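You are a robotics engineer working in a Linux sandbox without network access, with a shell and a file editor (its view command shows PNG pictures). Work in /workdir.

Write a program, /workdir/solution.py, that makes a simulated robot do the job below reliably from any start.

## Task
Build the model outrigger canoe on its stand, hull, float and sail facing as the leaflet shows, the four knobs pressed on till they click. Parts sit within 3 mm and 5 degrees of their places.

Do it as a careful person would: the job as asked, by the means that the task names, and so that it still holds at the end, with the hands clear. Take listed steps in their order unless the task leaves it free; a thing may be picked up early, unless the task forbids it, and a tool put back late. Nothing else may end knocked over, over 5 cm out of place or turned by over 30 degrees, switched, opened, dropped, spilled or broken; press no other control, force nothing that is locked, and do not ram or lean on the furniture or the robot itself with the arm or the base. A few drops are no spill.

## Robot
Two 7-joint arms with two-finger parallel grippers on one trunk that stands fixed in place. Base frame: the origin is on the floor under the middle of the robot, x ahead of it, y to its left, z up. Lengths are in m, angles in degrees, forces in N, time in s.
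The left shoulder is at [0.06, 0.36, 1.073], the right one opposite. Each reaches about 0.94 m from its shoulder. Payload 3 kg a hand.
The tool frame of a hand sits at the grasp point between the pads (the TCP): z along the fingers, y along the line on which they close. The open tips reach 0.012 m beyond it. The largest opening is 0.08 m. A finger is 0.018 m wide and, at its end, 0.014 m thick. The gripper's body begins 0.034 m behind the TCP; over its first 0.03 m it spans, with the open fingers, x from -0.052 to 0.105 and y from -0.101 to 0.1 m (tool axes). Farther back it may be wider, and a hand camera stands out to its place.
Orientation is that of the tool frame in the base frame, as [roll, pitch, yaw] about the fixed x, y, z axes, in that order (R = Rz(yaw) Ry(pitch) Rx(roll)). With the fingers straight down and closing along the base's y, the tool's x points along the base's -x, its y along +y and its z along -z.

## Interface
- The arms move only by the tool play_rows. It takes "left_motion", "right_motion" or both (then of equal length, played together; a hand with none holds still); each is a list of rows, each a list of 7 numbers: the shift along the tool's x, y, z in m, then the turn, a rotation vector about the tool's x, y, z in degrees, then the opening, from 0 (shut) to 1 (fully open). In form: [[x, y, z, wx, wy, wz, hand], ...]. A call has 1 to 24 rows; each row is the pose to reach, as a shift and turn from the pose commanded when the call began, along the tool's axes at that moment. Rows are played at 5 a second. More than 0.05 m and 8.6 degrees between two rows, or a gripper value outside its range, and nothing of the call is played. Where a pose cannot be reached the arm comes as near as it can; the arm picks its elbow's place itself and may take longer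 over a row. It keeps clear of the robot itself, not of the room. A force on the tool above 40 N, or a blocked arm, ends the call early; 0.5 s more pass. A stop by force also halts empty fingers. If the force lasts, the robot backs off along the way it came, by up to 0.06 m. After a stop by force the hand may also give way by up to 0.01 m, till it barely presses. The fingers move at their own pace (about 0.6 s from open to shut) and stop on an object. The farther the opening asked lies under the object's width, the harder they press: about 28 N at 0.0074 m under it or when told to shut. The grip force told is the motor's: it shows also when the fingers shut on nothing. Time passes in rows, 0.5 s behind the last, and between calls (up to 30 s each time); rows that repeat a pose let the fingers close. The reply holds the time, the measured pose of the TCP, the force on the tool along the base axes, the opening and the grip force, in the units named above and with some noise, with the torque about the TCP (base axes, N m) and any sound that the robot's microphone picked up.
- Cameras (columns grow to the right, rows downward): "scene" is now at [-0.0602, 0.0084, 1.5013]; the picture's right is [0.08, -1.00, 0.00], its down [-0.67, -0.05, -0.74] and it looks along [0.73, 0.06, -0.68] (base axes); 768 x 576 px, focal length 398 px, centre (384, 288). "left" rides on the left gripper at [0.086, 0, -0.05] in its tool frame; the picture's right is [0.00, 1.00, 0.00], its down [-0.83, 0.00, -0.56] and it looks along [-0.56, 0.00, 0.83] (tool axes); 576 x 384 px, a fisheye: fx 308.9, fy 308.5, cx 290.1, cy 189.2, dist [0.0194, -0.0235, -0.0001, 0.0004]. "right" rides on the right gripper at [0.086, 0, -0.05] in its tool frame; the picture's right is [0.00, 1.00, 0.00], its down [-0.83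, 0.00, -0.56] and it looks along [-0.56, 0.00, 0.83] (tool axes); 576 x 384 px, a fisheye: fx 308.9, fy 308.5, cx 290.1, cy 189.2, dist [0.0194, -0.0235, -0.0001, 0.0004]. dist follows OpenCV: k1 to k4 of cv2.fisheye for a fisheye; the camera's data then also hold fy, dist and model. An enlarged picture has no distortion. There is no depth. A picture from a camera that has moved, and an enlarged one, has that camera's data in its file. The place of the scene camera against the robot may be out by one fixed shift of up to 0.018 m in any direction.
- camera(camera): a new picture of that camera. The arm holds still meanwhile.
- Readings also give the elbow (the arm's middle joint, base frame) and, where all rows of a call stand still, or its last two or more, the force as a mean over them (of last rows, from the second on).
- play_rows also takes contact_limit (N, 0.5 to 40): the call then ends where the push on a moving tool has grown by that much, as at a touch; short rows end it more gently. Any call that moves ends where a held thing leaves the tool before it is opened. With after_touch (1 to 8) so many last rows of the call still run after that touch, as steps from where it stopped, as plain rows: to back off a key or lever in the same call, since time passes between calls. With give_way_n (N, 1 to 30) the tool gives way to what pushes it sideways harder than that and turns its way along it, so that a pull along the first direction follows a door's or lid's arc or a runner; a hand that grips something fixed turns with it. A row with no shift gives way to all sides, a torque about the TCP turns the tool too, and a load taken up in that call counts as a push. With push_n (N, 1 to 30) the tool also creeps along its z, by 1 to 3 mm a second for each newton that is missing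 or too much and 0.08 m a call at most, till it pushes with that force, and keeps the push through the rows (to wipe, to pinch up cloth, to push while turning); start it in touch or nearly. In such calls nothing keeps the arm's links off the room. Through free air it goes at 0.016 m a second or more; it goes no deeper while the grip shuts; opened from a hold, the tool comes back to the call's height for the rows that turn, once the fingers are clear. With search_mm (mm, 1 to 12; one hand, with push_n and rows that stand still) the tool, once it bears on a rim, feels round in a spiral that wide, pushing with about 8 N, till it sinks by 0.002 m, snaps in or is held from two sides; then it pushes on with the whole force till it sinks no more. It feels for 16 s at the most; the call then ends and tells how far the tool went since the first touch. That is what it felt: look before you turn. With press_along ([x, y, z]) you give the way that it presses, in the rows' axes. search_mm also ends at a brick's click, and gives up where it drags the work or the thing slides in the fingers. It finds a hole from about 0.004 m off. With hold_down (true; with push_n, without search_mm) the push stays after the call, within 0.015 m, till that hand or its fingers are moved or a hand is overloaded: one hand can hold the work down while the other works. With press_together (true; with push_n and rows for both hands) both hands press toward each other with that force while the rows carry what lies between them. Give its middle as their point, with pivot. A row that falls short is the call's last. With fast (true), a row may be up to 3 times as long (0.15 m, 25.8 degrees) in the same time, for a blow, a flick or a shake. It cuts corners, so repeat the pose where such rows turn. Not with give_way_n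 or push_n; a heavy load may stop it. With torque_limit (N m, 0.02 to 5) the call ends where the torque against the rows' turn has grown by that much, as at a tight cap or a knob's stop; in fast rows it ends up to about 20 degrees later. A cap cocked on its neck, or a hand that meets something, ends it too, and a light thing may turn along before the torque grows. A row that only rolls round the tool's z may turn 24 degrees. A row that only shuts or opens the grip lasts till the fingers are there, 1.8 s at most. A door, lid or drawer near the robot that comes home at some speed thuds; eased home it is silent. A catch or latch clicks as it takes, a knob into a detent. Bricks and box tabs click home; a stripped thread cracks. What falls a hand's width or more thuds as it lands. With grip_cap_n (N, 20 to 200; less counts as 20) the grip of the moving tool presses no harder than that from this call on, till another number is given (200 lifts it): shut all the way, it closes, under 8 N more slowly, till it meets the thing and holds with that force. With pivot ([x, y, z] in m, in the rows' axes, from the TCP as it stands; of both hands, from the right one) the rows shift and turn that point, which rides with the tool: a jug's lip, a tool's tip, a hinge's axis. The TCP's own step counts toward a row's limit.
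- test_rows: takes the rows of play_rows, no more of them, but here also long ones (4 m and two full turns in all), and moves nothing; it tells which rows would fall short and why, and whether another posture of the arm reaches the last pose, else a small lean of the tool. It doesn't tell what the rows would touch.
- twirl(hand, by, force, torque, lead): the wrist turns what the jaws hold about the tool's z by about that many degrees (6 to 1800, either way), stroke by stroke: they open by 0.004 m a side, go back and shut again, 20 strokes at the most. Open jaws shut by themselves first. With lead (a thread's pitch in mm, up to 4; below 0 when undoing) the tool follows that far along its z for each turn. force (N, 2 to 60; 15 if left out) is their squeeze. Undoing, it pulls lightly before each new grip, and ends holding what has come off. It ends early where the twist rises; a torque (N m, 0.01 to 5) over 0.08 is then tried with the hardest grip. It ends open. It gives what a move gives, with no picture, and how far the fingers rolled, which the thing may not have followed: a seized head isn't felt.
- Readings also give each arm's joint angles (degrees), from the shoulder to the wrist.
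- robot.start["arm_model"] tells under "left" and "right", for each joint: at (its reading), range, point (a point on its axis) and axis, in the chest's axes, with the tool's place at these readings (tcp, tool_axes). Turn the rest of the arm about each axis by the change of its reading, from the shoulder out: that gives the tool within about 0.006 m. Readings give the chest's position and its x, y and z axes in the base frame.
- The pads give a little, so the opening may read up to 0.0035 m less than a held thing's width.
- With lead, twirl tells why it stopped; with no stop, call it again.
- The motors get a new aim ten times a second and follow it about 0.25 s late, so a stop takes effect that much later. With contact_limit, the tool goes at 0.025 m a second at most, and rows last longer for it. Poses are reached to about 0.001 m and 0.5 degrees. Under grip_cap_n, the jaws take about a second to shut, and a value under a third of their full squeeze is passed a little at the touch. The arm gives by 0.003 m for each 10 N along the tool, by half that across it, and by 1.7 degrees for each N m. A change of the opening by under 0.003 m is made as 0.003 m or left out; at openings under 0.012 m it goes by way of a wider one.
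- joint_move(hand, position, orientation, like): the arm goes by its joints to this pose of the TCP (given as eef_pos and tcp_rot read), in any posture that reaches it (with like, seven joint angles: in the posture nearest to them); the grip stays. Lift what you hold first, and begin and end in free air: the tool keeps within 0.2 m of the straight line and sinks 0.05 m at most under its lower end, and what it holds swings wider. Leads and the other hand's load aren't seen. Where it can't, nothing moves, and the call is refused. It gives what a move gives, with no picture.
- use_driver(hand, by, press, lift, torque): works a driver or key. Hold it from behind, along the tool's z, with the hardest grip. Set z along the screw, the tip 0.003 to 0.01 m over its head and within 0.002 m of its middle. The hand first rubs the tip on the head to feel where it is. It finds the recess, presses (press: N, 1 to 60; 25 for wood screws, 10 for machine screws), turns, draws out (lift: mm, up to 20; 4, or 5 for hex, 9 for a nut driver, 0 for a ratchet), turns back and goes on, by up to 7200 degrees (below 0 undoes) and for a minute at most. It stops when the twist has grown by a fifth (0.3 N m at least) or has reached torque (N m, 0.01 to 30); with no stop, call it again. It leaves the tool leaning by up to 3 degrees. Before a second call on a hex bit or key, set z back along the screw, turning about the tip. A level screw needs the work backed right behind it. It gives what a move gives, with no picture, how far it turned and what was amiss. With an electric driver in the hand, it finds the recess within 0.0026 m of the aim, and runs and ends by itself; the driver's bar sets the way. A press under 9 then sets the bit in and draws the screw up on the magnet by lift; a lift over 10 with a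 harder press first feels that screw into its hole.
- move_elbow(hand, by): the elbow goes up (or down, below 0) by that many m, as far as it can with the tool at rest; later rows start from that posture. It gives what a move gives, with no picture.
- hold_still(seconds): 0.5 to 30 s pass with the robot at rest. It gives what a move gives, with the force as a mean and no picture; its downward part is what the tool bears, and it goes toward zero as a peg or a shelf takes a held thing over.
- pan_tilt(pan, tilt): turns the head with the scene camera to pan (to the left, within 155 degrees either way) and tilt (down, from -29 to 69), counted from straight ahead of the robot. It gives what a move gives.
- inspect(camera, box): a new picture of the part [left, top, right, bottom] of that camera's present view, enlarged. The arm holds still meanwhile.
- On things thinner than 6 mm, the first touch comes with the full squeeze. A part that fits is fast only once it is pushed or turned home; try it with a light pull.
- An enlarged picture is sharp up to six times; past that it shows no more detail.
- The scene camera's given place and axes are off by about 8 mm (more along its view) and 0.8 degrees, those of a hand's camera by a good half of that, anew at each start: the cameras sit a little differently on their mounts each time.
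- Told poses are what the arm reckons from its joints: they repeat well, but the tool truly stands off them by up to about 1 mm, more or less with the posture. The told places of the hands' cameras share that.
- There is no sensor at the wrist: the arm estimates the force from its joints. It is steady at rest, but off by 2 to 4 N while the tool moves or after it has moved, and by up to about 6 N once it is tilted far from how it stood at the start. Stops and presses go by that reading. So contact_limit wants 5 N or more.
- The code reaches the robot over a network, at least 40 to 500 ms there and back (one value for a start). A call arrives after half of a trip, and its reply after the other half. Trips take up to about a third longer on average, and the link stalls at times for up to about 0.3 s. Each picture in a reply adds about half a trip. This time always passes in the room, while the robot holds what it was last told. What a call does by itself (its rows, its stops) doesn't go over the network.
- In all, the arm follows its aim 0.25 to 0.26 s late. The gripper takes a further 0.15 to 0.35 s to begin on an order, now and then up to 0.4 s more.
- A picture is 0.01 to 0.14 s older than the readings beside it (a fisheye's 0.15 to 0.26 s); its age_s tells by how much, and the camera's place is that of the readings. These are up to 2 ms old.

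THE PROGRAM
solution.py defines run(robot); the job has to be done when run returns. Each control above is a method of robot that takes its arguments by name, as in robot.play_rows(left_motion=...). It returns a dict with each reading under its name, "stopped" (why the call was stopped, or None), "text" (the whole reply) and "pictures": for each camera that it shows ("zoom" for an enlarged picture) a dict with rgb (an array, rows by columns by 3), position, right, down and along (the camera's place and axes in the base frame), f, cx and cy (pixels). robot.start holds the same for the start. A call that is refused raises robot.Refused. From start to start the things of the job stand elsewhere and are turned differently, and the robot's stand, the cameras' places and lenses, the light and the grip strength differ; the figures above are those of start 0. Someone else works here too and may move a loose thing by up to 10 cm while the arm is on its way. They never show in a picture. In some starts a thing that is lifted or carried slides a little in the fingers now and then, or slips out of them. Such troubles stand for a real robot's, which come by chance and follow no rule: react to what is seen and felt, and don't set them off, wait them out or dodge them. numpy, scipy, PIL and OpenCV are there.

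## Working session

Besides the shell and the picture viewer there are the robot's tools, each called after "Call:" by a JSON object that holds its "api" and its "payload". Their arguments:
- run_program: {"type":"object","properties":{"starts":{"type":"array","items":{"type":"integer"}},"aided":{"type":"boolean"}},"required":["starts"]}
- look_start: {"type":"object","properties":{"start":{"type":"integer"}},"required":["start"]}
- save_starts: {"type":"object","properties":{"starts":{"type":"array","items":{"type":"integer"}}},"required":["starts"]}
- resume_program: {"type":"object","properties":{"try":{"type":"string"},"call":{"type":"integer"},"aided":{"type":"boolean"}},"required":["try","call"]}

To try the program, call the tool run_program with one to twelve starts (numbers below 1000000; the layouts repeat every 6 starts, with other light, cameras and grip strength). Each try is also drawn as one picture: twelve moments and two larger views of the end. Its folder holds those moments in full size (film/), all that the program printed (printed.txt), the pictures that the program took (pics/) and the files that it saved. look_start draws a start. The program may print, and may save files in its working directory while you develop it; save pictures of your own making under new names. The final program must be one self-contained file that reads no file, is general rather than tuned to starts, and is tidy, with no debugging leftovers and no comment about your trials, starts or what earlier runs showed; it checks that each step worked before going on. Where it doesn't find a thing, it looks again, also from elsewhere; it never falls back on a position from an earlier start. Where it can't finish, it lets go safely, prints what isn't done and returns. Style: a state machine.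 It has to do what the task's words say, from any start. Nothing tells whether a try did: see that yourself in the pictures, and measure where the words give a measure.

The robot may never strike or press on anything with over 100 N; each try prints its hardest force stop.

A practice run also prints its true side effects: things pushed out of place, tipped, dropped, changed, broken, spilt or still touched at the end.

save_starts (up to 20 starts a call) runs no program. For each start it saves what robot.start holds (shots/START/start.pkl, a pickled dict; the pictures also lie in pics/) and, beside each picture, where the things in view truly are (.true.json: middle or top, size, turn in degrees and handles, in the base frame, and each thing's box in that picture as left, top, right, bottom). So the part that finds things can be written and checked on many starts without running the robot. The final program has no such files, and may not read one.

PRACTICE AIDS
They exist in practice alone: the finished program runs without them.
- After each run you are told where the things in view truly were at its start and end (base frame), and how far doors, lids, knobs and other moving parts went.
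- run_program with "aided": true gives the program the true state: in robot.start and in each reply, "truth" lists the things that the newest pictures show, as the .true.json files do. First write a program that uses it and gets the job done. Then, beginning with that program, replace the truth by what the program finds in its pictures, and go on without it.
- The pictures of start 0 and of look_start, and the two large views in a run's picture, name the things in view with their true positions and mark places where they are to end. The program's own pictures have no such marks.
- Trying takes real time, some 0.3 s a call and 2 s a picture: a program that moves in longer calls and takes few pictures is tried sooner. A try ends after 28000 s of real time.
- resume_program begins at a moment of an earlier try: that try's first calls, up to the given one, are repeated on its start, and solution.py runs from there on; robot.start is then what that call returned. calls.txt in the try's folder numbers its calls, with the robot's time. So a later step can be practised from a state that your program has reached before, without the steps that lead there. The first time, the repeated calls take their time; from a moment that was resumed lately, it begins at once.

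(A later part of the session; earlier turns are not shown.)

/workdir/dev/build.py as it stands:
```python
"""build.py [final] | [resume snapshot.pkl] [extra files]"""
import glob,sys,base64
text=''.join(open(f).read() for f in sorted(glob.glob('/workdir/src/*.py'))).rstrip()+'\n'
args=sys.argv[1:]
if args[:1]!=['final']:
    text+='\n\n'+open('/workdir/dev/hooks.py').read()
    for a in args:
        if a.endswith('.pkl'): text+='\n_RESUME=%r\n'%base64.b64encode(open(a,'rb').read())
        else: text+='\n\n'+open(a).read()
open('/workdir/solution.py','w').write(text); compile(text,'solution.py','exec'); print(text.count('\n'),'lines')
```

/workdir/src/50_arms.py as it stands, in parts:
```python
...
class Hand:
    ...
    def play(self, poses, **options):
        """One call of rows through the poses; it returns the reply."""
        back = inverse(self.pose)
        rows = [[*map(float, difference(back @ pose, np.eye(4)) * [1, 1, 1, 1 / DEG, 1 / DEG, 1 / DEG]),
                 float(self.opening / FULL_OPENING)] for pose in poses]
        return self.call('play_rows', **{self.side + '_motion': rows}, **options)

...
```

Call:
{"api": "run_program", "payload": {"starts": [36,37,38,39,40,41,42,43,44,45,46,47]}}

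```text
start 36: the program ran to its end; ended at 1118 s after 610 calls; force stops 0; side effects: none; picture: runs/044_start36/film.png
truly, at the start (base frame, m): canoe stand middle [0.804, 0.091, 0.751], turned -93.0 degrees; canoe hull middle [0.643, 0.061, 0.772], turned -81.0 degrees; outrigger float middle [0.865, 0.279, 0.772], turned 0.0 degrees; canoe sail middle [0.852, -0.254, 0.859], turned 155.0 degrees; deck cover middle [0.826, 0.349, 0.763], turned 163.0 degrees; canoe seat middle [0.606, 0.308, 0.749], turned -85.0 degrees; cross boom middle [0.788, -0.094, 0.745], turned -10.0 degrees; deck cover middle [0.842, 0.443, 0.763], turned 35.0 degrees; canoe seat middle [0.707, 0.399, 0.749], turned -92.0 degrees; cross boom middle [0.809, -0.151, 0.745], turned 2.0 degrees; boom knob middle [0.655, -0.194, 0.747], turned 160.0 degrees; boom knob middle [0.641, -0.245, 0.747], turned 145.0 degrees; boom knob middle [0.697, -0.166, 0.747], turned 165.0 degrees; boom knob middle [0.706, -0.224, 0.747], turned 162.0 degrees; mast holder middle [0.796, -0.229, 0.756], turned 155.0 degrees
truly, at the end (base frame, m): canoe stand middle [0.802, 0.093, 0.751], turned -90.0 degrees; canoe hull middle [0.847, 0.093, 0.789], turned -90.0 degrees; outrigger float middle [0.752, 0.093, 0.789], turned -90.0 degrees; canoe sail middle [0.846, 0.131, 0.889], turned -90.0 degrees; deck cover middle [0.847, -0.054, 0.826], turned -91.0 degrees; canoe seat middle [0.846, 0.178, 0.802], turned 90.0 degrees; cross boom middle [0.799, 0.036, 0.808], turned 0.0 degrees; deck cover middle [0.845, 0.241, 0.826], turned 91.0 degrees; canoe seat middle [0.847, 0.009, 0.802], turned 90.0 degrees; cross boom middle [0.798, 0.15, 0.808], turned 0.0 degrees; boom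 knob middle [0.752, 0.035, 0.821], turned 145.0 degrees; boom knob middle [0.846, 0.151, 0.821], turned 150.0 degrees; boom knob middle [0.752, 0.151, 0.821], turned 125.0 degrees; boom knob middle [0.847, 0.035, 0.821], turned -173.0 degrees
Trouble: the cover left the left hand
The canoe is built.

start 37: the program ran to its end; ended at 1250 s after 858 calls; force stops 0; side effects: none; picture: runs/044_start37/film.png
truly, at the start (base frame, m): canoe stand middle [0.829, 0.074, 0.751], turned -77.0 degrees; canoe hull middle [0.624, 0.056, 0.772], turned -91.0 degrees; outrigger float middle [0.812, 0.268, 0.772], turned -1.0 degrees; canoe sail middle [0.85, -0.276, 0.859], turned 153.0 degrees; deck cover middle [0.874, 0.346, 0.763], turned -153.0 degrees; canoe seat middle [0.78, 0.332, 0.749], turned -109.0 degrees; cross boom middle [0.802, -0.104, 0.745], turned -8.0 degrees; deck cover middle [0.804, 0.46, 0.763], turned 37.0 degrees; canoe seat middle [0.63, 0.388, 0.749], turned -99.0 degrees; cross boom middle [0.805, -0.15, 0.745], turned 2.0 degrees; boom knob middle [0.598, -0.184, 0.747], turned 168.0 degrees; boom knob middle [0.681, -0.155, 0.747], turned 169.0 degrees; boom knob middle [0.636, -0.168, 0.747], turned 179.0 degrees; boom knob middle [0.667, -0.217, 0.747], turned 169.0 degrees; mast holder middle [0.796, -0.249, 0.756], turned 153.0 degrees
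truly, at the end (base frame, m): canoe stand middle [0.826, 0.066, 0.751], turned -91.0 degrees; canoe hull middle [0.871, 0.065, 0.789], turned -91.0 degrees; outrigger float middle [0.776, 0.067, 0.789], turned -91.0 degrees; canoe sail middle [0.871, 0.103, 0.889], turned -91.0 degrees; deck cover middle [0.872, 0.212, 0.826], turned 90.0 degrees; canoe seat middle [0.869, -0.02, 0.802], turned 89.0 degrees; cross boom middle [0.821, 0.008, 0.808], turned -1.0 degrees; deck cover middle [0.867, -0.083, 0.826], turned -93.0 degrees; canoe seat middle [0.871, 0.149, 0.802], turned -91.0 degrees; cross boom middle [0.824, 0.123, 0.808], turned -1.0 degrees; boom knob middle [0.869, 0.007, 0.821], turned -175.0 degrees; boom knob middle [0.777, 0.125, 0.821], turned 144.0 degrees; boom knob middle [0.775, 0.009, 0.821], turned -172.0 degrees; boom knob middle [0.872, 0.123, 0.821], turned 156.0 degrees
Trouble: the seat left the left hand
Trouble: the seat left the left hand
Trouble: the sail left the right hand
Trouble: the right arm was stopped: it fell short
The canoe is built.

start 38: the program ran to its end; ended at 1215 s after 722 calls; force stops 0; side effects: none; picture: runs/044_start38/film.png
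truly, at the start (base frame, m): canoe stand middle [0.812, 0.076, 0.751], turned -86.0 degrees; canoe hull middle [0.673, 0.027, 0.772], turned -91.0 degrees; outrigger float middle [0.95, 0.273, 0.772], turned 5.0 degrees; canoe sail middle [0.861, -0.256, 0.859], turned 171.0 degrees; deck cover middle [0.785, 0.361, 0.763], turned 176.0 degrees; canoe seat middle [0.65, 0.298, 0.749], turned -108.0 degrees; cross boom middle [0.805, -0.115, 0.745], turned -2.0 degrees; deck cover middle [0.894, 0.451, 0.763], turned 29.0 degrees; canoe seat middle [0.66, 0.367, 0.749], turned -65.0 degrees; cross boom middle [0.828, -0.168, 0.745], turned 6.0 degrees; boom knob middle [0.622, -0.21, 0.747], turned -152.0 degrees; boom knob middle [0.708, -0.278, 0.747], turned -169.0 degrees; boom knob middle [0.613, -0.061, 0.747], turned -162.0 degrees; boom knob middle [0.672, -0.232, 0.747], turned 158.0 degrees; mast holder middle [0.8, -0.246, 0.756], turned 171.0 degrees
truly, at the end (base frame, m): canoe stand middle [0.811, 0.069, 0.751], turned -91.0 degrees; canoe hull middle [0.856, 0.068, 0.789], turned -91.0 degrees; outrigger float middle [0.761, 0.07, 0.789], turned -92.0 degrees; canoe sail middle [0.857, 0.106, 0.889], turned -91.0 degrees; deck cover middle [0.851, -0.08, 0.826], turned -92.0 degrees; canoe seat middle [0.858, 0.152, 0.802], turned 89.0 degrees; cross boom middle [0.806, 0.012, 0.808], turned -1.0 degrees; deck cover middle [0.859, 0.215, 0.826], turned 89.0 degrees; canoe seat middle [0.853, -0.017, 0.802], turned -91.0 degrees; cross boom middle [0.81, 0.126, 0.808], turned -1.0 degrees; boom knob middle [0.854, 0.01, 0.821], turned -142.0 degrees; boom knob middle [0.759, 0.012, 0.821], turned -137.0 degrees; boom knob middle [0.857, 0.126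, 0.821], turned -67.0 degrees; boom knob middle [0.762, 0.128, 0.821], turned 149.0 degrees
Trouble: the fingers shut on 0 mm, not on the stand
The canoe is built.

start 39: the program ran to its end; ended at 951 s after 591 calls; force stops 0; side effects: none; picture: runs/044_start39/film.png
truly, at the start (base frame, m): canoe stand middle [0.808, 0.098, 0.751], turned -98.0 degrees; canoe hull middle [0.662, 0.077, 0.772], turned -91.0 degrees; outrigger float middle [0.843, 0.269, 0.772], turned -2.0 degrees; canoe sail middle [0.89, -0.255, 0.859], turned 152.0 degrees; deck cover middle [0.823, 0.354, 0.763], turned -171.0 degrees; canoe seat middle [0.615, 0.337, 0.749], turned -80.0 degrees; cross boom middle [0.871, -0.083, 0.745], turned 0.0 degrees; deck cover middle [0.722, 0.469, 0.763], turned 18.0 degrees; canoe seat middle [0.825, 0.443, 0.749], turned -130.0 degrees; cross boom middle [0.795, -0.152, 0.745], turned 1.0 degrees; boom knob middle [0.579, -0.171, 0.747], turned -155.0 degrees; boom knob middle [0.742, -0.294, 0.747], turned -170.0 degrees; boom knob middle [0.722, -0.078, 0.747], turned -142.0 degrees; boom knob middle [0.675, -0.149, 0.747], turned 158.0 degrees
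truly, at the end (base frame, m): canoe stand middle [0.806, 0.101, 0.751], turned -90.0 degrees; canoe hull middle [0.851, 0.101, 0.789], turned -90.0 degrees; outrigger float middle [0.756, 0.1, 0.789], turned -90.0 degrees; canoe sail middle [0.85, 0.139, 0.889], turned -90.0 degrees; deck cover middle [0.849, 0.249, 0.826], turned 92.0 degrees; canoe seat middle [0.85, 0.186, 0.802], turned 90.0 degrees; cross boom middle [0.802, 0.158, 0.808], turned 1.0 degrees; deck cover middle [0.851, -0.046, 0.826], turned -91.0 degrees; canoe seat middle [0.851, 0.017, 0.802], turned 90.0 degrees; cross boom middle [0.803, 0.043, 0.808], turned 1.0 degrees; boom knob middle [0.85, 0.159, 0.821], turned -99.0 degrees; boom knob middle [0.851, 0.043, 0.821], turned -153.0 degrees; boom knob middle [0.755, 0.158, 0.821], turned 106.0 degrees; boom knob middle [0.756, 0.042, 0.821], turned 128.0 degrees
The canoe is built.

start 40: the program ran to its end; ended at 929 s after 560 calls; force stops 0; side effects: none; picture: runs/044_start40/film.png
truly, at the start (base frame, m): canoe stand middle [0.8, 0.099, 0.751], turned -92.0 degrees; canoe hull middle [0.635, 0.071, 0.772], turned -97.0 degrees; outrigger float middle [0.833, 0.268, 0.772], turned -4.0 degrees; canoe sail middle [0.87, -0.212, 0.859], turned -153.0 degrees; deck cover middle [0.925, 0.349, 0.763], turned 180.0 degrees; canoe seat middle [0.824, 0.335, 0.749], turned -54.0 degrees; cross boom middle [0.776, -0.07, 0.745], turned 0.0 degrees; deck cover middle [0.827, 0.451, 0.763], turned -20.0 degrees; canoe seat middle [0.707, 0.359, 0.749], turned -120.0 degrees; cross boom middle [0.808, -0.151, 0.745], turned 0.0 degrees; boom knob middle [0.677, -0.199, 0.747], turned -176.0 degrees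; boom knob middle [0.669, -0.166, 0.747], turned 175.0 degrees; boom knob middle [0.733, -0.107, 0.747], turned -155.0 degrees; boom knob middle [0.618, -0.224, 0.747], turned -153.0 degrees
truly, at the end (base frame, m): canoe stand middle [0.798, 0.1, 0.751], turned -90.0 degrees; canoe hull middle [0.843, 0.1, 0.789], turned -90.0 degrees; outrigger float middle [0.748, 0.1, 0.789], turned -90.0 degrees; canoe sail middle [0.843, 0.138, 0.889], turned -90.0 degrees; deck cover middle [0.842, 0.248, 0.826], turned 91.0 degrees; canoe seat middle [0.842, 0.015, 0.802], turned -90.0 degrees; cross boom middle [0.794, 0.043, 0.808], turned -180.0 degrees; deck cover middle [0.841, -0.047, 0.826], turned -91.0 degrees; canoe seat middle [0.843, 0.185, 0.802], turned 90.0 degrees; cross boom middle [0.795, 0.158, 0.808], turned 0.0 degrees; boom knob middle [0.843, 0.158, 0.821], turned 144.0 degrees; boom knob middle [0.747, 0.042, 0.821], turned 142.0 degrees; boom knob middle [0.748, 0.158, 0.821], turned 123.0 degrees; boom knob middle [0.842, 0.042, 0.821], turned -130.0 degrees
The canoe is built.

start 41: the program ran to its end; ended at 1019 s after 633 calls; force stops 0; side effects: none; picture: runs/044_start41/film.png
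truly, at the start (base frame, m): canoe stand middle [0.806, 0.091, 0.751], turned -95.0 degrees; canoe hull middle [0.654, 0.05, 0.772], turned -95.0 degrees; outrigger float middle [0.806, 0.269, 0.772], turned 2.0 degrees; canoe sail middle [0.859, -0.279, 0.859], turned -175.0 degrees; deck cover middle [0.791, 0.345, 0.763], turned 170.0 degrees; canoe seat middle [0.631, 0.345, 0.749], turned -79.0 degrees; cross boom middle [0.801, -0.088, 0.745], turned 0.0 degrees; deck cover middle [0.804, 0.453, 0.763], turned 34.0 degrees; canoe seat middle [0.668, 0.4, 0.749], turned -81.0 degrees; cross boom middle [0.855, -0.143, 0.745], turned 6.0 degrees; boom knob middle [0.755, -0.181, 0.747], turned -156.0 degrees; boom knob middle [0.629, -0.207, 0.747], turned 170.0 degrees; boom knob middle [0.807, -0.208, 0.747], turned -161.0 degrees; boom knob middle [0.673, -0.229, 0.747], turned 167.0 degrees
truly, at the end (base frame, m): canoe stand middle [0.805, 0.091, 0.751], turned -90.0 degrees; canoe hull middle [0.85, 0.091, 0.789], turned -90.0 degrees; outrigger float middle [0.755, 0.091, 0.789], turned -90.0 degrees; canoe sail middle [0.85, 0.13, 0.889], turned -90.0 degrees; deck cover middle [0.85, -0.056, 0.826], turned -91.0 degrees; canoe seat middle [0.85, 0.007, 0.802], turned -90.0 degrees; cross boom middle [0.802, 0.034, 0.808], turned 0.0 degrees; deck cover middle [0.848, 0.239, 0.826], turned 91.0 degrees; canoe seat middle [0.849, 0.176, 0.802], turned 90.0 degrees; cross boom middle [0.802, 0.149, 0.808], turned 1.0 degrees; boom knob middle [0.755, 0.033, 0.821], turned -100.0 degrees; boom knob middle [0.85, 0.149, 0.821], turned 168.0 degrees; boom knob middle [0.755, 0.149, 0.821], turned -83.0 degrees; boom knob middle [0.85, 0.033, 0.821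], turned -179.0 degrees
Trouble: the cover is not where it was
The canoe is built.

start 42: the program ran to its end; ended at 825 s after 560 calls; force stops 0; side effects: none; picture: runs/044_start42/film.png
truly, at the start (base frame, m): canoe stand middle [0.804, 0.091, 0.751], turned -93.0 degrees; canoe hull middle [0.643, 0.061, 0.772], turned -81.0 degrees; outrigger float middle [0.865, 0.279, 0.772], turned 0.0 degrees; canoe sail middle [0.852, -0.254, 0.859], turned 155.0 degrees; deck cover middle [0.826, 0.349, 0.763], turned 163.0 degrees; canoe seat middle [0.606, 0.308, 0.749], turned -85.0 degrees; cross boom middle [0.788, -0.094, 0.745], turned -10.0 degrees; deck cover middle [0.842, 0.443, 0.763], turned 35.0 degrees; canoe seat middle [0.707, 0.399, 0.749], turned -92.0 degrees; cross boom middle [0.809, -0.151, 0.745], turned 2.0 degrees; boom knob middle [0.655, -0.194, 0.747], turned 160.0 degrees; boom knob middle [0.641, -0.245, 0.747], turned 145.0 degrees; boom knob middle [0.697, -0.166, 0.747], turned 165.0 degrees; boom knob middle [0.706, -0.224, 0.747], turned 162.0 degrees
truly, at the end (base frame, m): canoe stand middle [0.802, 0.094, 0.751], turned -89.0 degrees; canoe hull middle [0.846, 0.095, 0.789], turned -89.0 degrees; outrigger float middle [0.751, 0.094, 0.789], turned -89.0 degrees; canoe sail middle [0.846, 0.133, 0.889], turned -89.0 degrees; deck cover middle [0.847, -0.052, 0.826], turned -91.0 degrees; canoe seat middle [0.845, 0.18, 0.802], turned 91.0 degrees; cross boom middle [0.799, 0.037, 0.808], turned 1.0 degrees; deck cover middle [0.844, 0.243, 0.826], turned 91.0 degrees; canoe seat middle [0.847, 0.011, 0.802], turned 91.0 degrees; cross boom middle [0.798, 0.152, 0.808], turned 1.0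 degrees; boom knob middle [0.846, 0.153, 0.821], turned 167.0 degrees; boom knob middle [0.752, 0.036, 0.821], turned 173.0 degrees; boom knob middle [0.751, 0.152, 0.821], turned -96.0 degrees; boom knob middle [0.847, 0.037, 0.821], turned -173.0 degrees
The canoe is built.

start 43: the program ran to its end; ended at 912 s after 607 calls; force stops 0; side effects: none; picture: runs/044_start43/film.png
truly, at the start (base frame, m): canoe stand middle [0.829, 0.074, 0.751], turned -77.0 degrees; canoe hull middle [0.624, 0.056, 0.772], turned -91.0 degrees; outrigger float middle [0.813, 0.268, 0.772], turned -1.0 degrees; canoe sail middle [0.85, -0.277, 0.859], turned 153.0 degrees; deck cover middle [0.874, 0.345, 0.763], turned -153.0 degrees; canoe seat middle [0.78, 0.332, 0.749], turned -109.0 degrees; cross boom middle [0.802, -0.105, 0.745], turned -8.0 degrees; deck cover middle [0.804, 0.46, 0.763], turned 37.0 degrees; canoe seat middle [0.63, 0.388, 0.749], turned -99.0 degrees; cross boom middle [0.805, -0.15, 0.745], turned 2.0 degrees; boom knob middle [0.598, -0.184, 0.747], turned 168.0 degrees; boom knob middle [0.681, -0.155, 0.747], turned 169.0 degrees; boom knob middle [0.636, -0.168, 0.747], turned 179.0 degrees; boom knob middle [0.667, -0.217, 0.747], turned 169.0 degrees; mast holder middle [0.796, -0.249, 0.756], turned 153.0 degrees
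truly, at the end (base frame, m): canoe stand middle [0.833, 0.07, 0.751], turned -90.0 degrees; canoe hull middle [0.877, 0.071, 0.789], turned -90.0 degrees; outrigger float middle [0.782, 0.07, 0.789], turned -90.0 degrees; canoe sail middle [0.877, 0.109, 0.889], turned -90.0 degrees; deck cover middle [0.876, -0.077, 0.826], turned -92.0 degrees; canoe seat middle [0.877, -0.014, 0.802], turned 90.0 degrees; cross boom middle [0.829, 0.013, 0.808], turned 0.0 degrees; deck cover middle [0.876, 0.218, 0.826], turned 92.0 degrees; canoe seat middle [0.877, 0.155, 0.802], turned -90.0 degrees; cross boom middle [0.829, 0.127, 0.808], turned 0.0 degrees; boom knob middle [0.877, 0.013, 0.821], turned 173.0 degrees; boom knob middle [0.782, 0.128, 0.821], turned -75.0 degrees; boom knob middle [0.782, 0.012, 0.821], turned -77.0 degrees; boom knob middle [0.877, 0.129, 0.821], turned 142.0 degrees
Trouble: the cover is not where it was
The canoe is built.

start 44: the program ran to its end; ended at 902 s after 458 calls; force stops 0; side effects: none; picture: runs/044_start44/film.png
truly, at the start (base frame, m): canoe stand middle [0.812, 0.076, 0.751], turned -86.0 degrees; canoe hull middle [0.673, 0.027, 0.772], turned -91.0 degrees; outrigger float middle [0.95, 0.273, 0.772], turned 5.0 degrees; canoe sail middle [0.861, -0.256, 0.859], turned 171.0 degrees; deck cover middle [0.785, 0.361, 0.763], turned 176.0 degrees; canoe seat middle [0.65, 0.298, 0.749], turned -108.0 degrees; cross boom middle [0.805, -0.115, 0.745], turned -2.0 degrees; deck cover middle [0.894, 0.451, 0.763], turned 29.0 degrees; canoe seat middle [0.66, 0.367, 0.749], turned -65.0 degrees; cross boom middle [0.828, -0.168, 0.745], turned 6.0 degrees; boom knob middle [0.622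, -0.21, 0.747], turned -152.0 degrees; boom knob middle [0.708, -0.278, 0.747], turned -169.0 degrees; boom knob middle [0.613, -0.061, 0.747], turned -162.0 degrees; boom knob middle [0.672, -0.232, 0.747], turned 158.0 degrees; mast holder middle [0.8, -0.246, 0.756], turned 171.0 degrees
truly, at the end (base frame, m): canoe stand middle [0.625, 0.075, 0.751], turned -89.0 degrees; canoe hull middle [0.632, 0.076, 0.781], turned -91.0 degrees; outrigger float middle [0.575, 0.075, 0.789], turned -89.0 degrees; canoe sail middle [0.861, -0.256, 0.859], turned 171.0 degrees; deck cover middle [0.776, 0.027, 0.763], turned 90.0 degrees; canoe seat middle [0.65, 0.45, 0.749], turned -179.0 degrees; cross boom middle [0.805, -0.115, 0.745], turned -2.0 degrees; deck cover middle [0.894, 0.451, 0.763], turned 29.0 degrees; canoe seat middle [0.66, 0.367, 0.749], turned -65.0 degrees; cross boom middle [0.828, -0.168, 0.745], turned 6.0 degrees; boom knob middle [0.622, -0.21, 0.747], turned -152.0 degrees; boom knob middle [0.708, -0.278, 0.747], turned -169.0 degrees; boom knob middle [0.625, -0.275, 0.747], turned 45.0 degrees; boom knob middle [0.672, -0.232, 0.747], turned 158.0 degrees
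Trouble: the hull is not where it was
Trouble: no grip serves the hull
Trouble: no grip serves the hull
Trouble: no grip serves the hull
Trouble: no grip serves the hull
Trouble: no grip serves the hull
Trouble: no grip serves the hull
Trouble: no grip serves the hull
Trouble: no grip serves the hull
Trouble: no grip serves the hull
Trouble: no grip serves the hull
Trouble: no grip serves the hull
Trouble: no grip serves the hull
Not done: hull, bow cover, stern cover, bow seat, stern seat, bow boom, stern boom, bow knob of the hull, stern knob of the hull, bow knob of the float, stern knob of the float, sail

start 45: the program ran to its end; ended at 872 s after 587 calls; force stops 0; side effects: none; picture: runs/044_start45/film.png
truly, at the start (base frame, m): canoe stand middle [0.808, 0.098, 0.751], turned -98.0 degrees; canoe hull middle [0.662, 0.077, 0.772], turned -91.0 degrees; outrigger float middle [0.843, 0.27, 0.772], turned -2.0 degrees; canoe sail middle [0.89, -0.255, 0.859], turned 152.0 degrees; deck cover middle [0.823, 0.354, 0.763], turned -171.0 degrees; canoe seat middle [0.615, 0.337, 0.749], turned -80.0 degrees; cross boom middle [0.871, -0.082, 0.745], turned 0.0 degrees; deck cover middle [0.722, 0.469, 0.763], turned 18.0 degrees; canoe seat middle [0.825, 0.444, 0.749], turned -130.0 degrees; cross boom middle [0.795, -0.151, 0.745], turned 1.0 degrees; boom knob middle [0.579, -0.17, 0.747], turned -155.0 degrees; boom knob middle [0.742, -0.293, 0.747], turned -170.0 degrees; boom knob middle [0.722, -0.078, 0.747], turned -142.0 degrees; boom knob middle [0.675, -0.148, 0.747], turned 158.0 degrees; mast holder middle [0.836, -0.226, 0.756], turned 152.0 degrees
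truly, at the end (base frame, m): canoe stand middle [0.811, 0.101, 0.751], turned -90.0 degrees; canoe hull middle [0.855, 0.101, 0.789], turned -90.0 degrees; outrigger float middle [0.76, 0.1, 0.789], turned -90.0 degrees; canoe sail middle [0.855, 0.139, 0.889], turned -90.0 degrees; deck cover middle [0.854, 0.249, 0.826], turned 91.0 degrees; canoe seat middle [0.854, 0.186, 0.802], turned 90.0 degrees; cross boom middle [0.807, 0.158, 0.808], turned 1.0 degrees; deck cover middle [0.855, -0.046, 0.826], turned -91.0 degrees; canoe seat middle [0.855, 0.017, 0.802], turned 90.0 degrees; cross boom middle [0.807, 0.043, 0.808], turned 1.0 degrees; boom knob middle [0.856, 0.043, 0.821], turned -152.0 degrees; boom knob middle [0.855, 0.159, 0.821], turned -131.0 degrees; boom knob middle [0.76, 0.158, 0.821], turned 15.0 degrees; boom knob middle [0.761, 0.042, 0.821], turned 94.0 degrees
The canoe is built.

start 46: the program ran to its end; ended at 826 s after 581 calls; force stops 0; side effects: none; picture: runs/044_start46/film.png
truly, at the start (base frame, m): canoe stand middle [0.8, 0.099, 0.751], turned -91.0 degrees; canoe hull middle [0.635, 0.071, 0.772], turned -97.0 degrees; outrigger float middle [0.833, 0.268, 0.772], turned -4.0 degrees; canoe sail middle [0.87, -0.212, 0.859], turned -153.0 degrees; deck cover middle [0.925, 0.349, 0.763], turned 180.0 degrees; canoe seat middle [0.824, 0.335, 0.749], turned -54.0 degrees; cross boom middle [0.776, -0.069, 0.745], turned 0.0 degrees; deck cover middle [0.827, 0.451, 0.763], turned -20.0 degrees; canoe seat middle [0.706, 0.36, 0.749], turned -120.0 degrees; cross boom middle [0.808, -0.15, 0.745], turned 0.0 degrees; boom knob middle [0.677, -0.199, 0.747], turned -176.0 degrees;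 boom knob middle [0.67, -0.166, 0.747], turned 175.0 degrees; boom knob middle [0.733, -0.107, 0.747], turned -155.0 degrees; boom knob middle [0.618, -0.224, 0.747], turned -153.0 degrees
truly, at the end (base frame, m): canoe stand middle [0.8, 0.098, 0.751], turned -90.0 degrees; canoe hull middle [0.844, 0.098, 0.789], turned -90.0 degrees; outrigger float middle [0.749, 0.099, 0.789], turned -90.0 degrees; canoe sail middle [0.844, 0.136, 0.889], turned -90.0 degrees; deck cover middle [0.844, 0.246, 0.826], turned 90.0 degrees; canoe seat middle [0.844, 0.013, 0.802], turned -90.0 degrees; cross boom middle [0.796, 0.041, 0.808], turned 180.0 degrees; deck cover middle [0.843, -0.049, 0.826], turned -91.0 degrees; canoe seat middle [0.844, 0.183, 0.802], turned 90.0 degrees; cross boom middle [0.796, 0.156, 0.808], turned 0.0 degrees; boom knob middle [0.749, 0.041, 0.821], turned 176.0 degrees; boom knob middle [0.844, 0.156, 0.821], turned 131.0 degrees; boom knob middle [0.749, 0.157, 0.821], turned 136.0 degrees; boom knob middle [0.844, 0.04, 0.821], turned -139.0 degrees
The canoe is built.

start 47: the program ran to its end; ended at 884 s after 573 calls; force stops 0; side effects: none; picture: runs/044_start47/film.png
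truly, at the start (base frame, m): canoe stand middle [0.806, 0.091, 0.751], turned -95.0 degrees; canoe hull middle [0.654, 0.05, 0.772], turned -95.0 degrees; outrigger float middle [0.806, 0.269, 0.772], turned 2.0 degrees; canoe sail middle [0.859, -0.279, 0.859], turned -175.0 degrees; deck cover middle [0.791, 0.345, 0.763], turned 170.0 degrees; canoe seat middle [0.631, 0.345, 0.749], turned -79.0 degrees; cross boom middle [0.801, -0.088, 0.745], turned 0.0 degrees; deck cover middle [0.804, 0.453, 0.763], turned 34.0 degrees; canoe seat middle [0.668, 0.4, 0.749], turned -81.0 degrees; cross boom middle [0.855, -0.143, 0.745], turned 6.0 degrees; boom knob middle [0.755, -0.181, 0.747], turned -156.0 degrees; boom knob middle [0.629, -0.207, 0.747], turned 170.0 degrees; boom knob middle [0.807, -0.208, 0.747], turned -161.0 degrees; boom knob middle [0.673, -0.229, 0.747], turned 167.0 degrees; mast holder middle [0.798, -0.284, 0.756], turned -175.0 degrees
truly, at the end (base frame, m): canoe stand middle [0.804, 0.092, 0.751], turned -91.0 degrees; canoe hull middle [0.849, 0.091, 0.789], turned -91.0 degrees; outrigger float middle [0.754, 0.092, 0.789], turned -91.0 degrees; canoe sail middle [0.849, 0.13, 0.889], turned -91.0 degrees; deck cover middle [0.85, 0.239, 0.826], turned 90.0 degrees; canoe seat middle [0.849, 0.176, 0.802], turned 89.0 degrees; cross boom middle [0.8, 0.035, 0.808], turned -1.0 degrees; deck cover middle [0.846, -0.056, 0.826], turned -92.0 degrees; canoe seat middle [0.848, 0.007, 0.802], turned -91.0 degrees; cross boom middle [0.802, 0.149, 0.808], turned -1.0 degrees; boom knob middle [0.753, 0.034, 0.821], turned -120.0 degrees; boom knob middle [0.848, 0.033, 0.821], turned -168.0 degrees; boom knob middle [0.755,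 0.15, 0.821], turned -66.0 degrees; boom knob middle [0.85, 0.149, 0.821], turned 174.0 degrees
The canoe is built.
```

```bash
cd /workdir; python3 dev/build.py final; grep -E "^==" runs/044_start44/log.txt | awk '{printf "%s ", $2}' | cut -c1-420; echo; n=$(grep -n "== align hull" runs/044_start44/log.txt | head -1 | cut -d: -f1); m=$(grep -n "SAY" runs/044_start44/log.txt | head -1 | cut -d: -f1); sed -n "${n},${m}p" runs/044_start44/log.txt | cut -c1-135 | sed 's/play_rows //; s/ j3 .*//' | head -62
```

```text
2316 lines
calibrate survey choose pick_aside put_down look_again choose pick_aside put_down look_again choose pick hold_aside slide_stand bring align enter seat check fitted choose pick bring align enter seat check fitted choose pick bring recover put_down look_again review choose pick_aside put_down look_again choose pick_aside put_down look_again choose make_room recover review choose make_room recover review choose make_roo

== align hull (call 132, 53s cpu)
c133 230.8 r 3  [669.7  75.8 806.9] yaw 91 F [-0.5 -0.4 -0.1] w 48.1 g 29
c135 view 26 right f=259
   fit hull q 0.87 p 0.87 c 0.54 n 566 d [-0.    0.01  0.   -0.    0.01 -0.01] at [669.6  76.1 769.1] -89.5 [ 0.  -0.4]
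c136 234.5 r 6  [669.8  75.9 804.5] yaw 91 F [ 0.1 -1.4 -1.5] w 48.1 g 29
   MISS hull align enter probe 0 [-0.15  0.23  8.75]
== enter hull (call 136, 54s cpu)
c137 236.2 r 5  [670.7  75.7 798.1] yaw 91 F [-3.2 -2.7  4.8] w 48.1 g 28
c139 view 27 right f=259
   fit hull q 0.87 p 0.87 c 0.40 n 563 d [-0.01  0.03  0.01  0.05  0.01  0.  ] at [670.7  76.2 760. ] -89.5 [-0.  -0.9]
   MISS hull enter seat probe 0 [-0.07 -0.72  2.37]
== seat hull (call 139, 54s cpu)
c140 238.9 r 1  [670.7  75.6 797.9] yaw 91 F [-4.6 -3.5  7. ] w 48.1 g 28
c141 239.8 r 1  [670.7  75.6 797.9] yaw 91 F [-4.5 -3.4  7. ] w 48.1 g 29
c142 241.8 r 2  [670.8  75.5 797.9] yaw 91 F [1.2 0.6 1.2] w 56.0 g 0
c143 243.5 r 5  [670.3  75.7 834.1] yaw 91 F [ 0.9  1.6 -0.6] w 56.0 g 0
== check hull (call 143, 54s cpu)
c145 view 28 right f=218
   fit hull q 0.90 p 0.88 c 0.64 n 491 d [ 0.21  0.22 -0.79 -0.01  0.18 -0.37] at [670.2  76.5 756.9] -90.0 [-0.1 -0.4]
== fitted hull (call 145, 55s cpu)
== choose hull (call 145, 55s cpu)
== pick float (call 145, 56s cpu)
c146 249.4 r 6  [597.7 -48.4 942. ] yaw 64 F [ 0.7 -0.7  0.7] w 56.0 g 0
c147 250.8 joint_move r   [597.9 -48.6 941.7] yaw 64 F [ 0.3 -1.5  0.6] w 56.0 g 0
c148 252.7 r 6  [ 490.9 -235.2 1006.9] yaw 26 F [2.  0.5 0.6] w 56.0 g 0
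c149 254.3 r 4  [ 420.2 -360.7 1049.6] yaw -0 F [1.5 1.  0.6] w 56.0 g 0
c150 257.8 l 6  [579.7 502.4 887.5] yaw -0 F [-0.2  0.8  0.2] w 35.6 g 0
c151 259.4 l 5  [660.7 501.2 806. ] yaw -0 F [-0.7  0.4  0.4] w 35.6 g 0
c153 view 29 left f=292
   fit float q 0.90 p 0.84 c 0.80 n 297 d [-0.38  0.57 -0.06  0.01 -0.01  0.04] at [674.7 501.6 739.9] 0.1 [-0. -0.]
c154 262.5 l 1  [659.3 501.1 786.3] yaw 1 F [0.2 1.2 0. ] w 35.6 g 0
c156 view 30 left f=289
   fit float q 0.91 p 0.89 c 0.85 n 310 d [ 0.38 -0.04 -0.37  0.01 -0.02  0.  ] at [675.1 501.6 739.5] 0.1 [-0. -0.]
c157 265.4 l 2  [660.4 502.  773.4] yaw 0 F [-0.2 -0.1  0. ] w 35.6 g 0
c158 266.6 l 3  [660.1 501.6 760. ] yaw 0 F [-1.2  0.8  1.4] w 35.6 g 0
c159 268.1 l 2  [660.  501.6 760.1] yaw 0 F [-1.   0.8  1.4] w 22.7 g 29
c160 269.4 l 3  [659.7 501.4 780.1] yaw 0 F [-0.3  0.9 -2.1] w 22.7 g 29
c162 view 31 left f=242
   fit float q 0.90 p 0.92 c 1.00 n 273 d [-0.22  0.17  0.07  0.22 -0.29  0.14] at [674.6 501.7 759.6] 0.1 [ 0.  -0.2]
== bring float (call 162, 59s cpu)
c163 276.3 l 12  [595.5 501.3 951.3] yaw 0 F [ 1.5  0.5 -0.4] w 22.7 g 29
c164 279.3 l 12  [577.5 304.4 886.7] yaw -43 F [ 0.4  2.6 -0.4] w 22.7 g 29
c165 282.6 l 12  [574.   91.1 803.4] yaw -90 F [-1.2  1.3 -0.8] w 22.7 g 29
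c166 283.8 joint_move l   [573.7  91.  804. ] yaw -89 F [-1.  -0.2  0. ] w 22.7 g 29
c168 view 32 left f=270
   fit float q 0.70 p 0.67 c 1.00 n 304 d [ 0.18  0.19 -0.93  0.56 -0.27  0.03] at [574.3  76.8 782.3] -89.3 [-0.9 -1. ]
   fit float q 0.90 p 0.91 c 1.00 n 300 d [ 1.06  0.17 -0.49  0.32 -3.8  -0.16] at [575.2  76.7 782.8] -89.5 [-4.4 -0.7]
   fit stand q 0.79 p 0.75 c 0.87 n 215 d [ 0.74 -0.53  0.15 -0.01  0.01 -0.07] at [625.4  75.6 740.2] -89.7 [0. 0.]
== align float (call 168, 62s cpu)
c169 287.4 l 3  [575.7  90.3 789.3] yaw -90 F [-1.4  0.8  0.4] w 22.7 g 30
c171 view 33 left f=269
   fit float q 0.90 p 0.91 c 1.00 n 296 d [ 0.   -0.01 -0.03  0.01 -0.03 -0.  ] at [575.6  75.4 768.5] -89.5 [-0.2  0.1]
   fit stand q 0.76 p 0.75 c 0.89 n 270 d [-0.07 -0.56 -0.08  0.    0.01  0.07] at [625.3  75.  739.9] -89.6 [ 0. -0.]
c172 291.3 l 6  [574.6  90.  786.3] yaw -90 F [0.1 1.  0.5] w 22.7 g 29
   MISS float align enter probe 0 [-0.57 -0.25  8.46]
== enter float (call 172, 63s cpu)
c173 293.0 l 5  [574.6  90.2 778.4] yaw -90 F [-1.4  2.2  2.8] w 22.7 g 29
c175 view 34 left f=266
   fit float q 0.90 p 0.91 c 1.00 n 294 d [ 0.01 -0.01  0.08 -0.05 -0.   -0.  ] at [574.5  75.3 757.6] -89.5 [-0.2  0.1]
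   fit stand q 0.75 p 0.74 c 0.70 n 305 d [-0.14 -0.07  0.27  0.08 -0.02  0.01] at [625.2  74.9 740.3] -89.6 [-0.  -0.1]
   MISS float enter seat probe 0 [-0.76 -0.19  0.31]
== seat float (call 175, 63s cpu)
```

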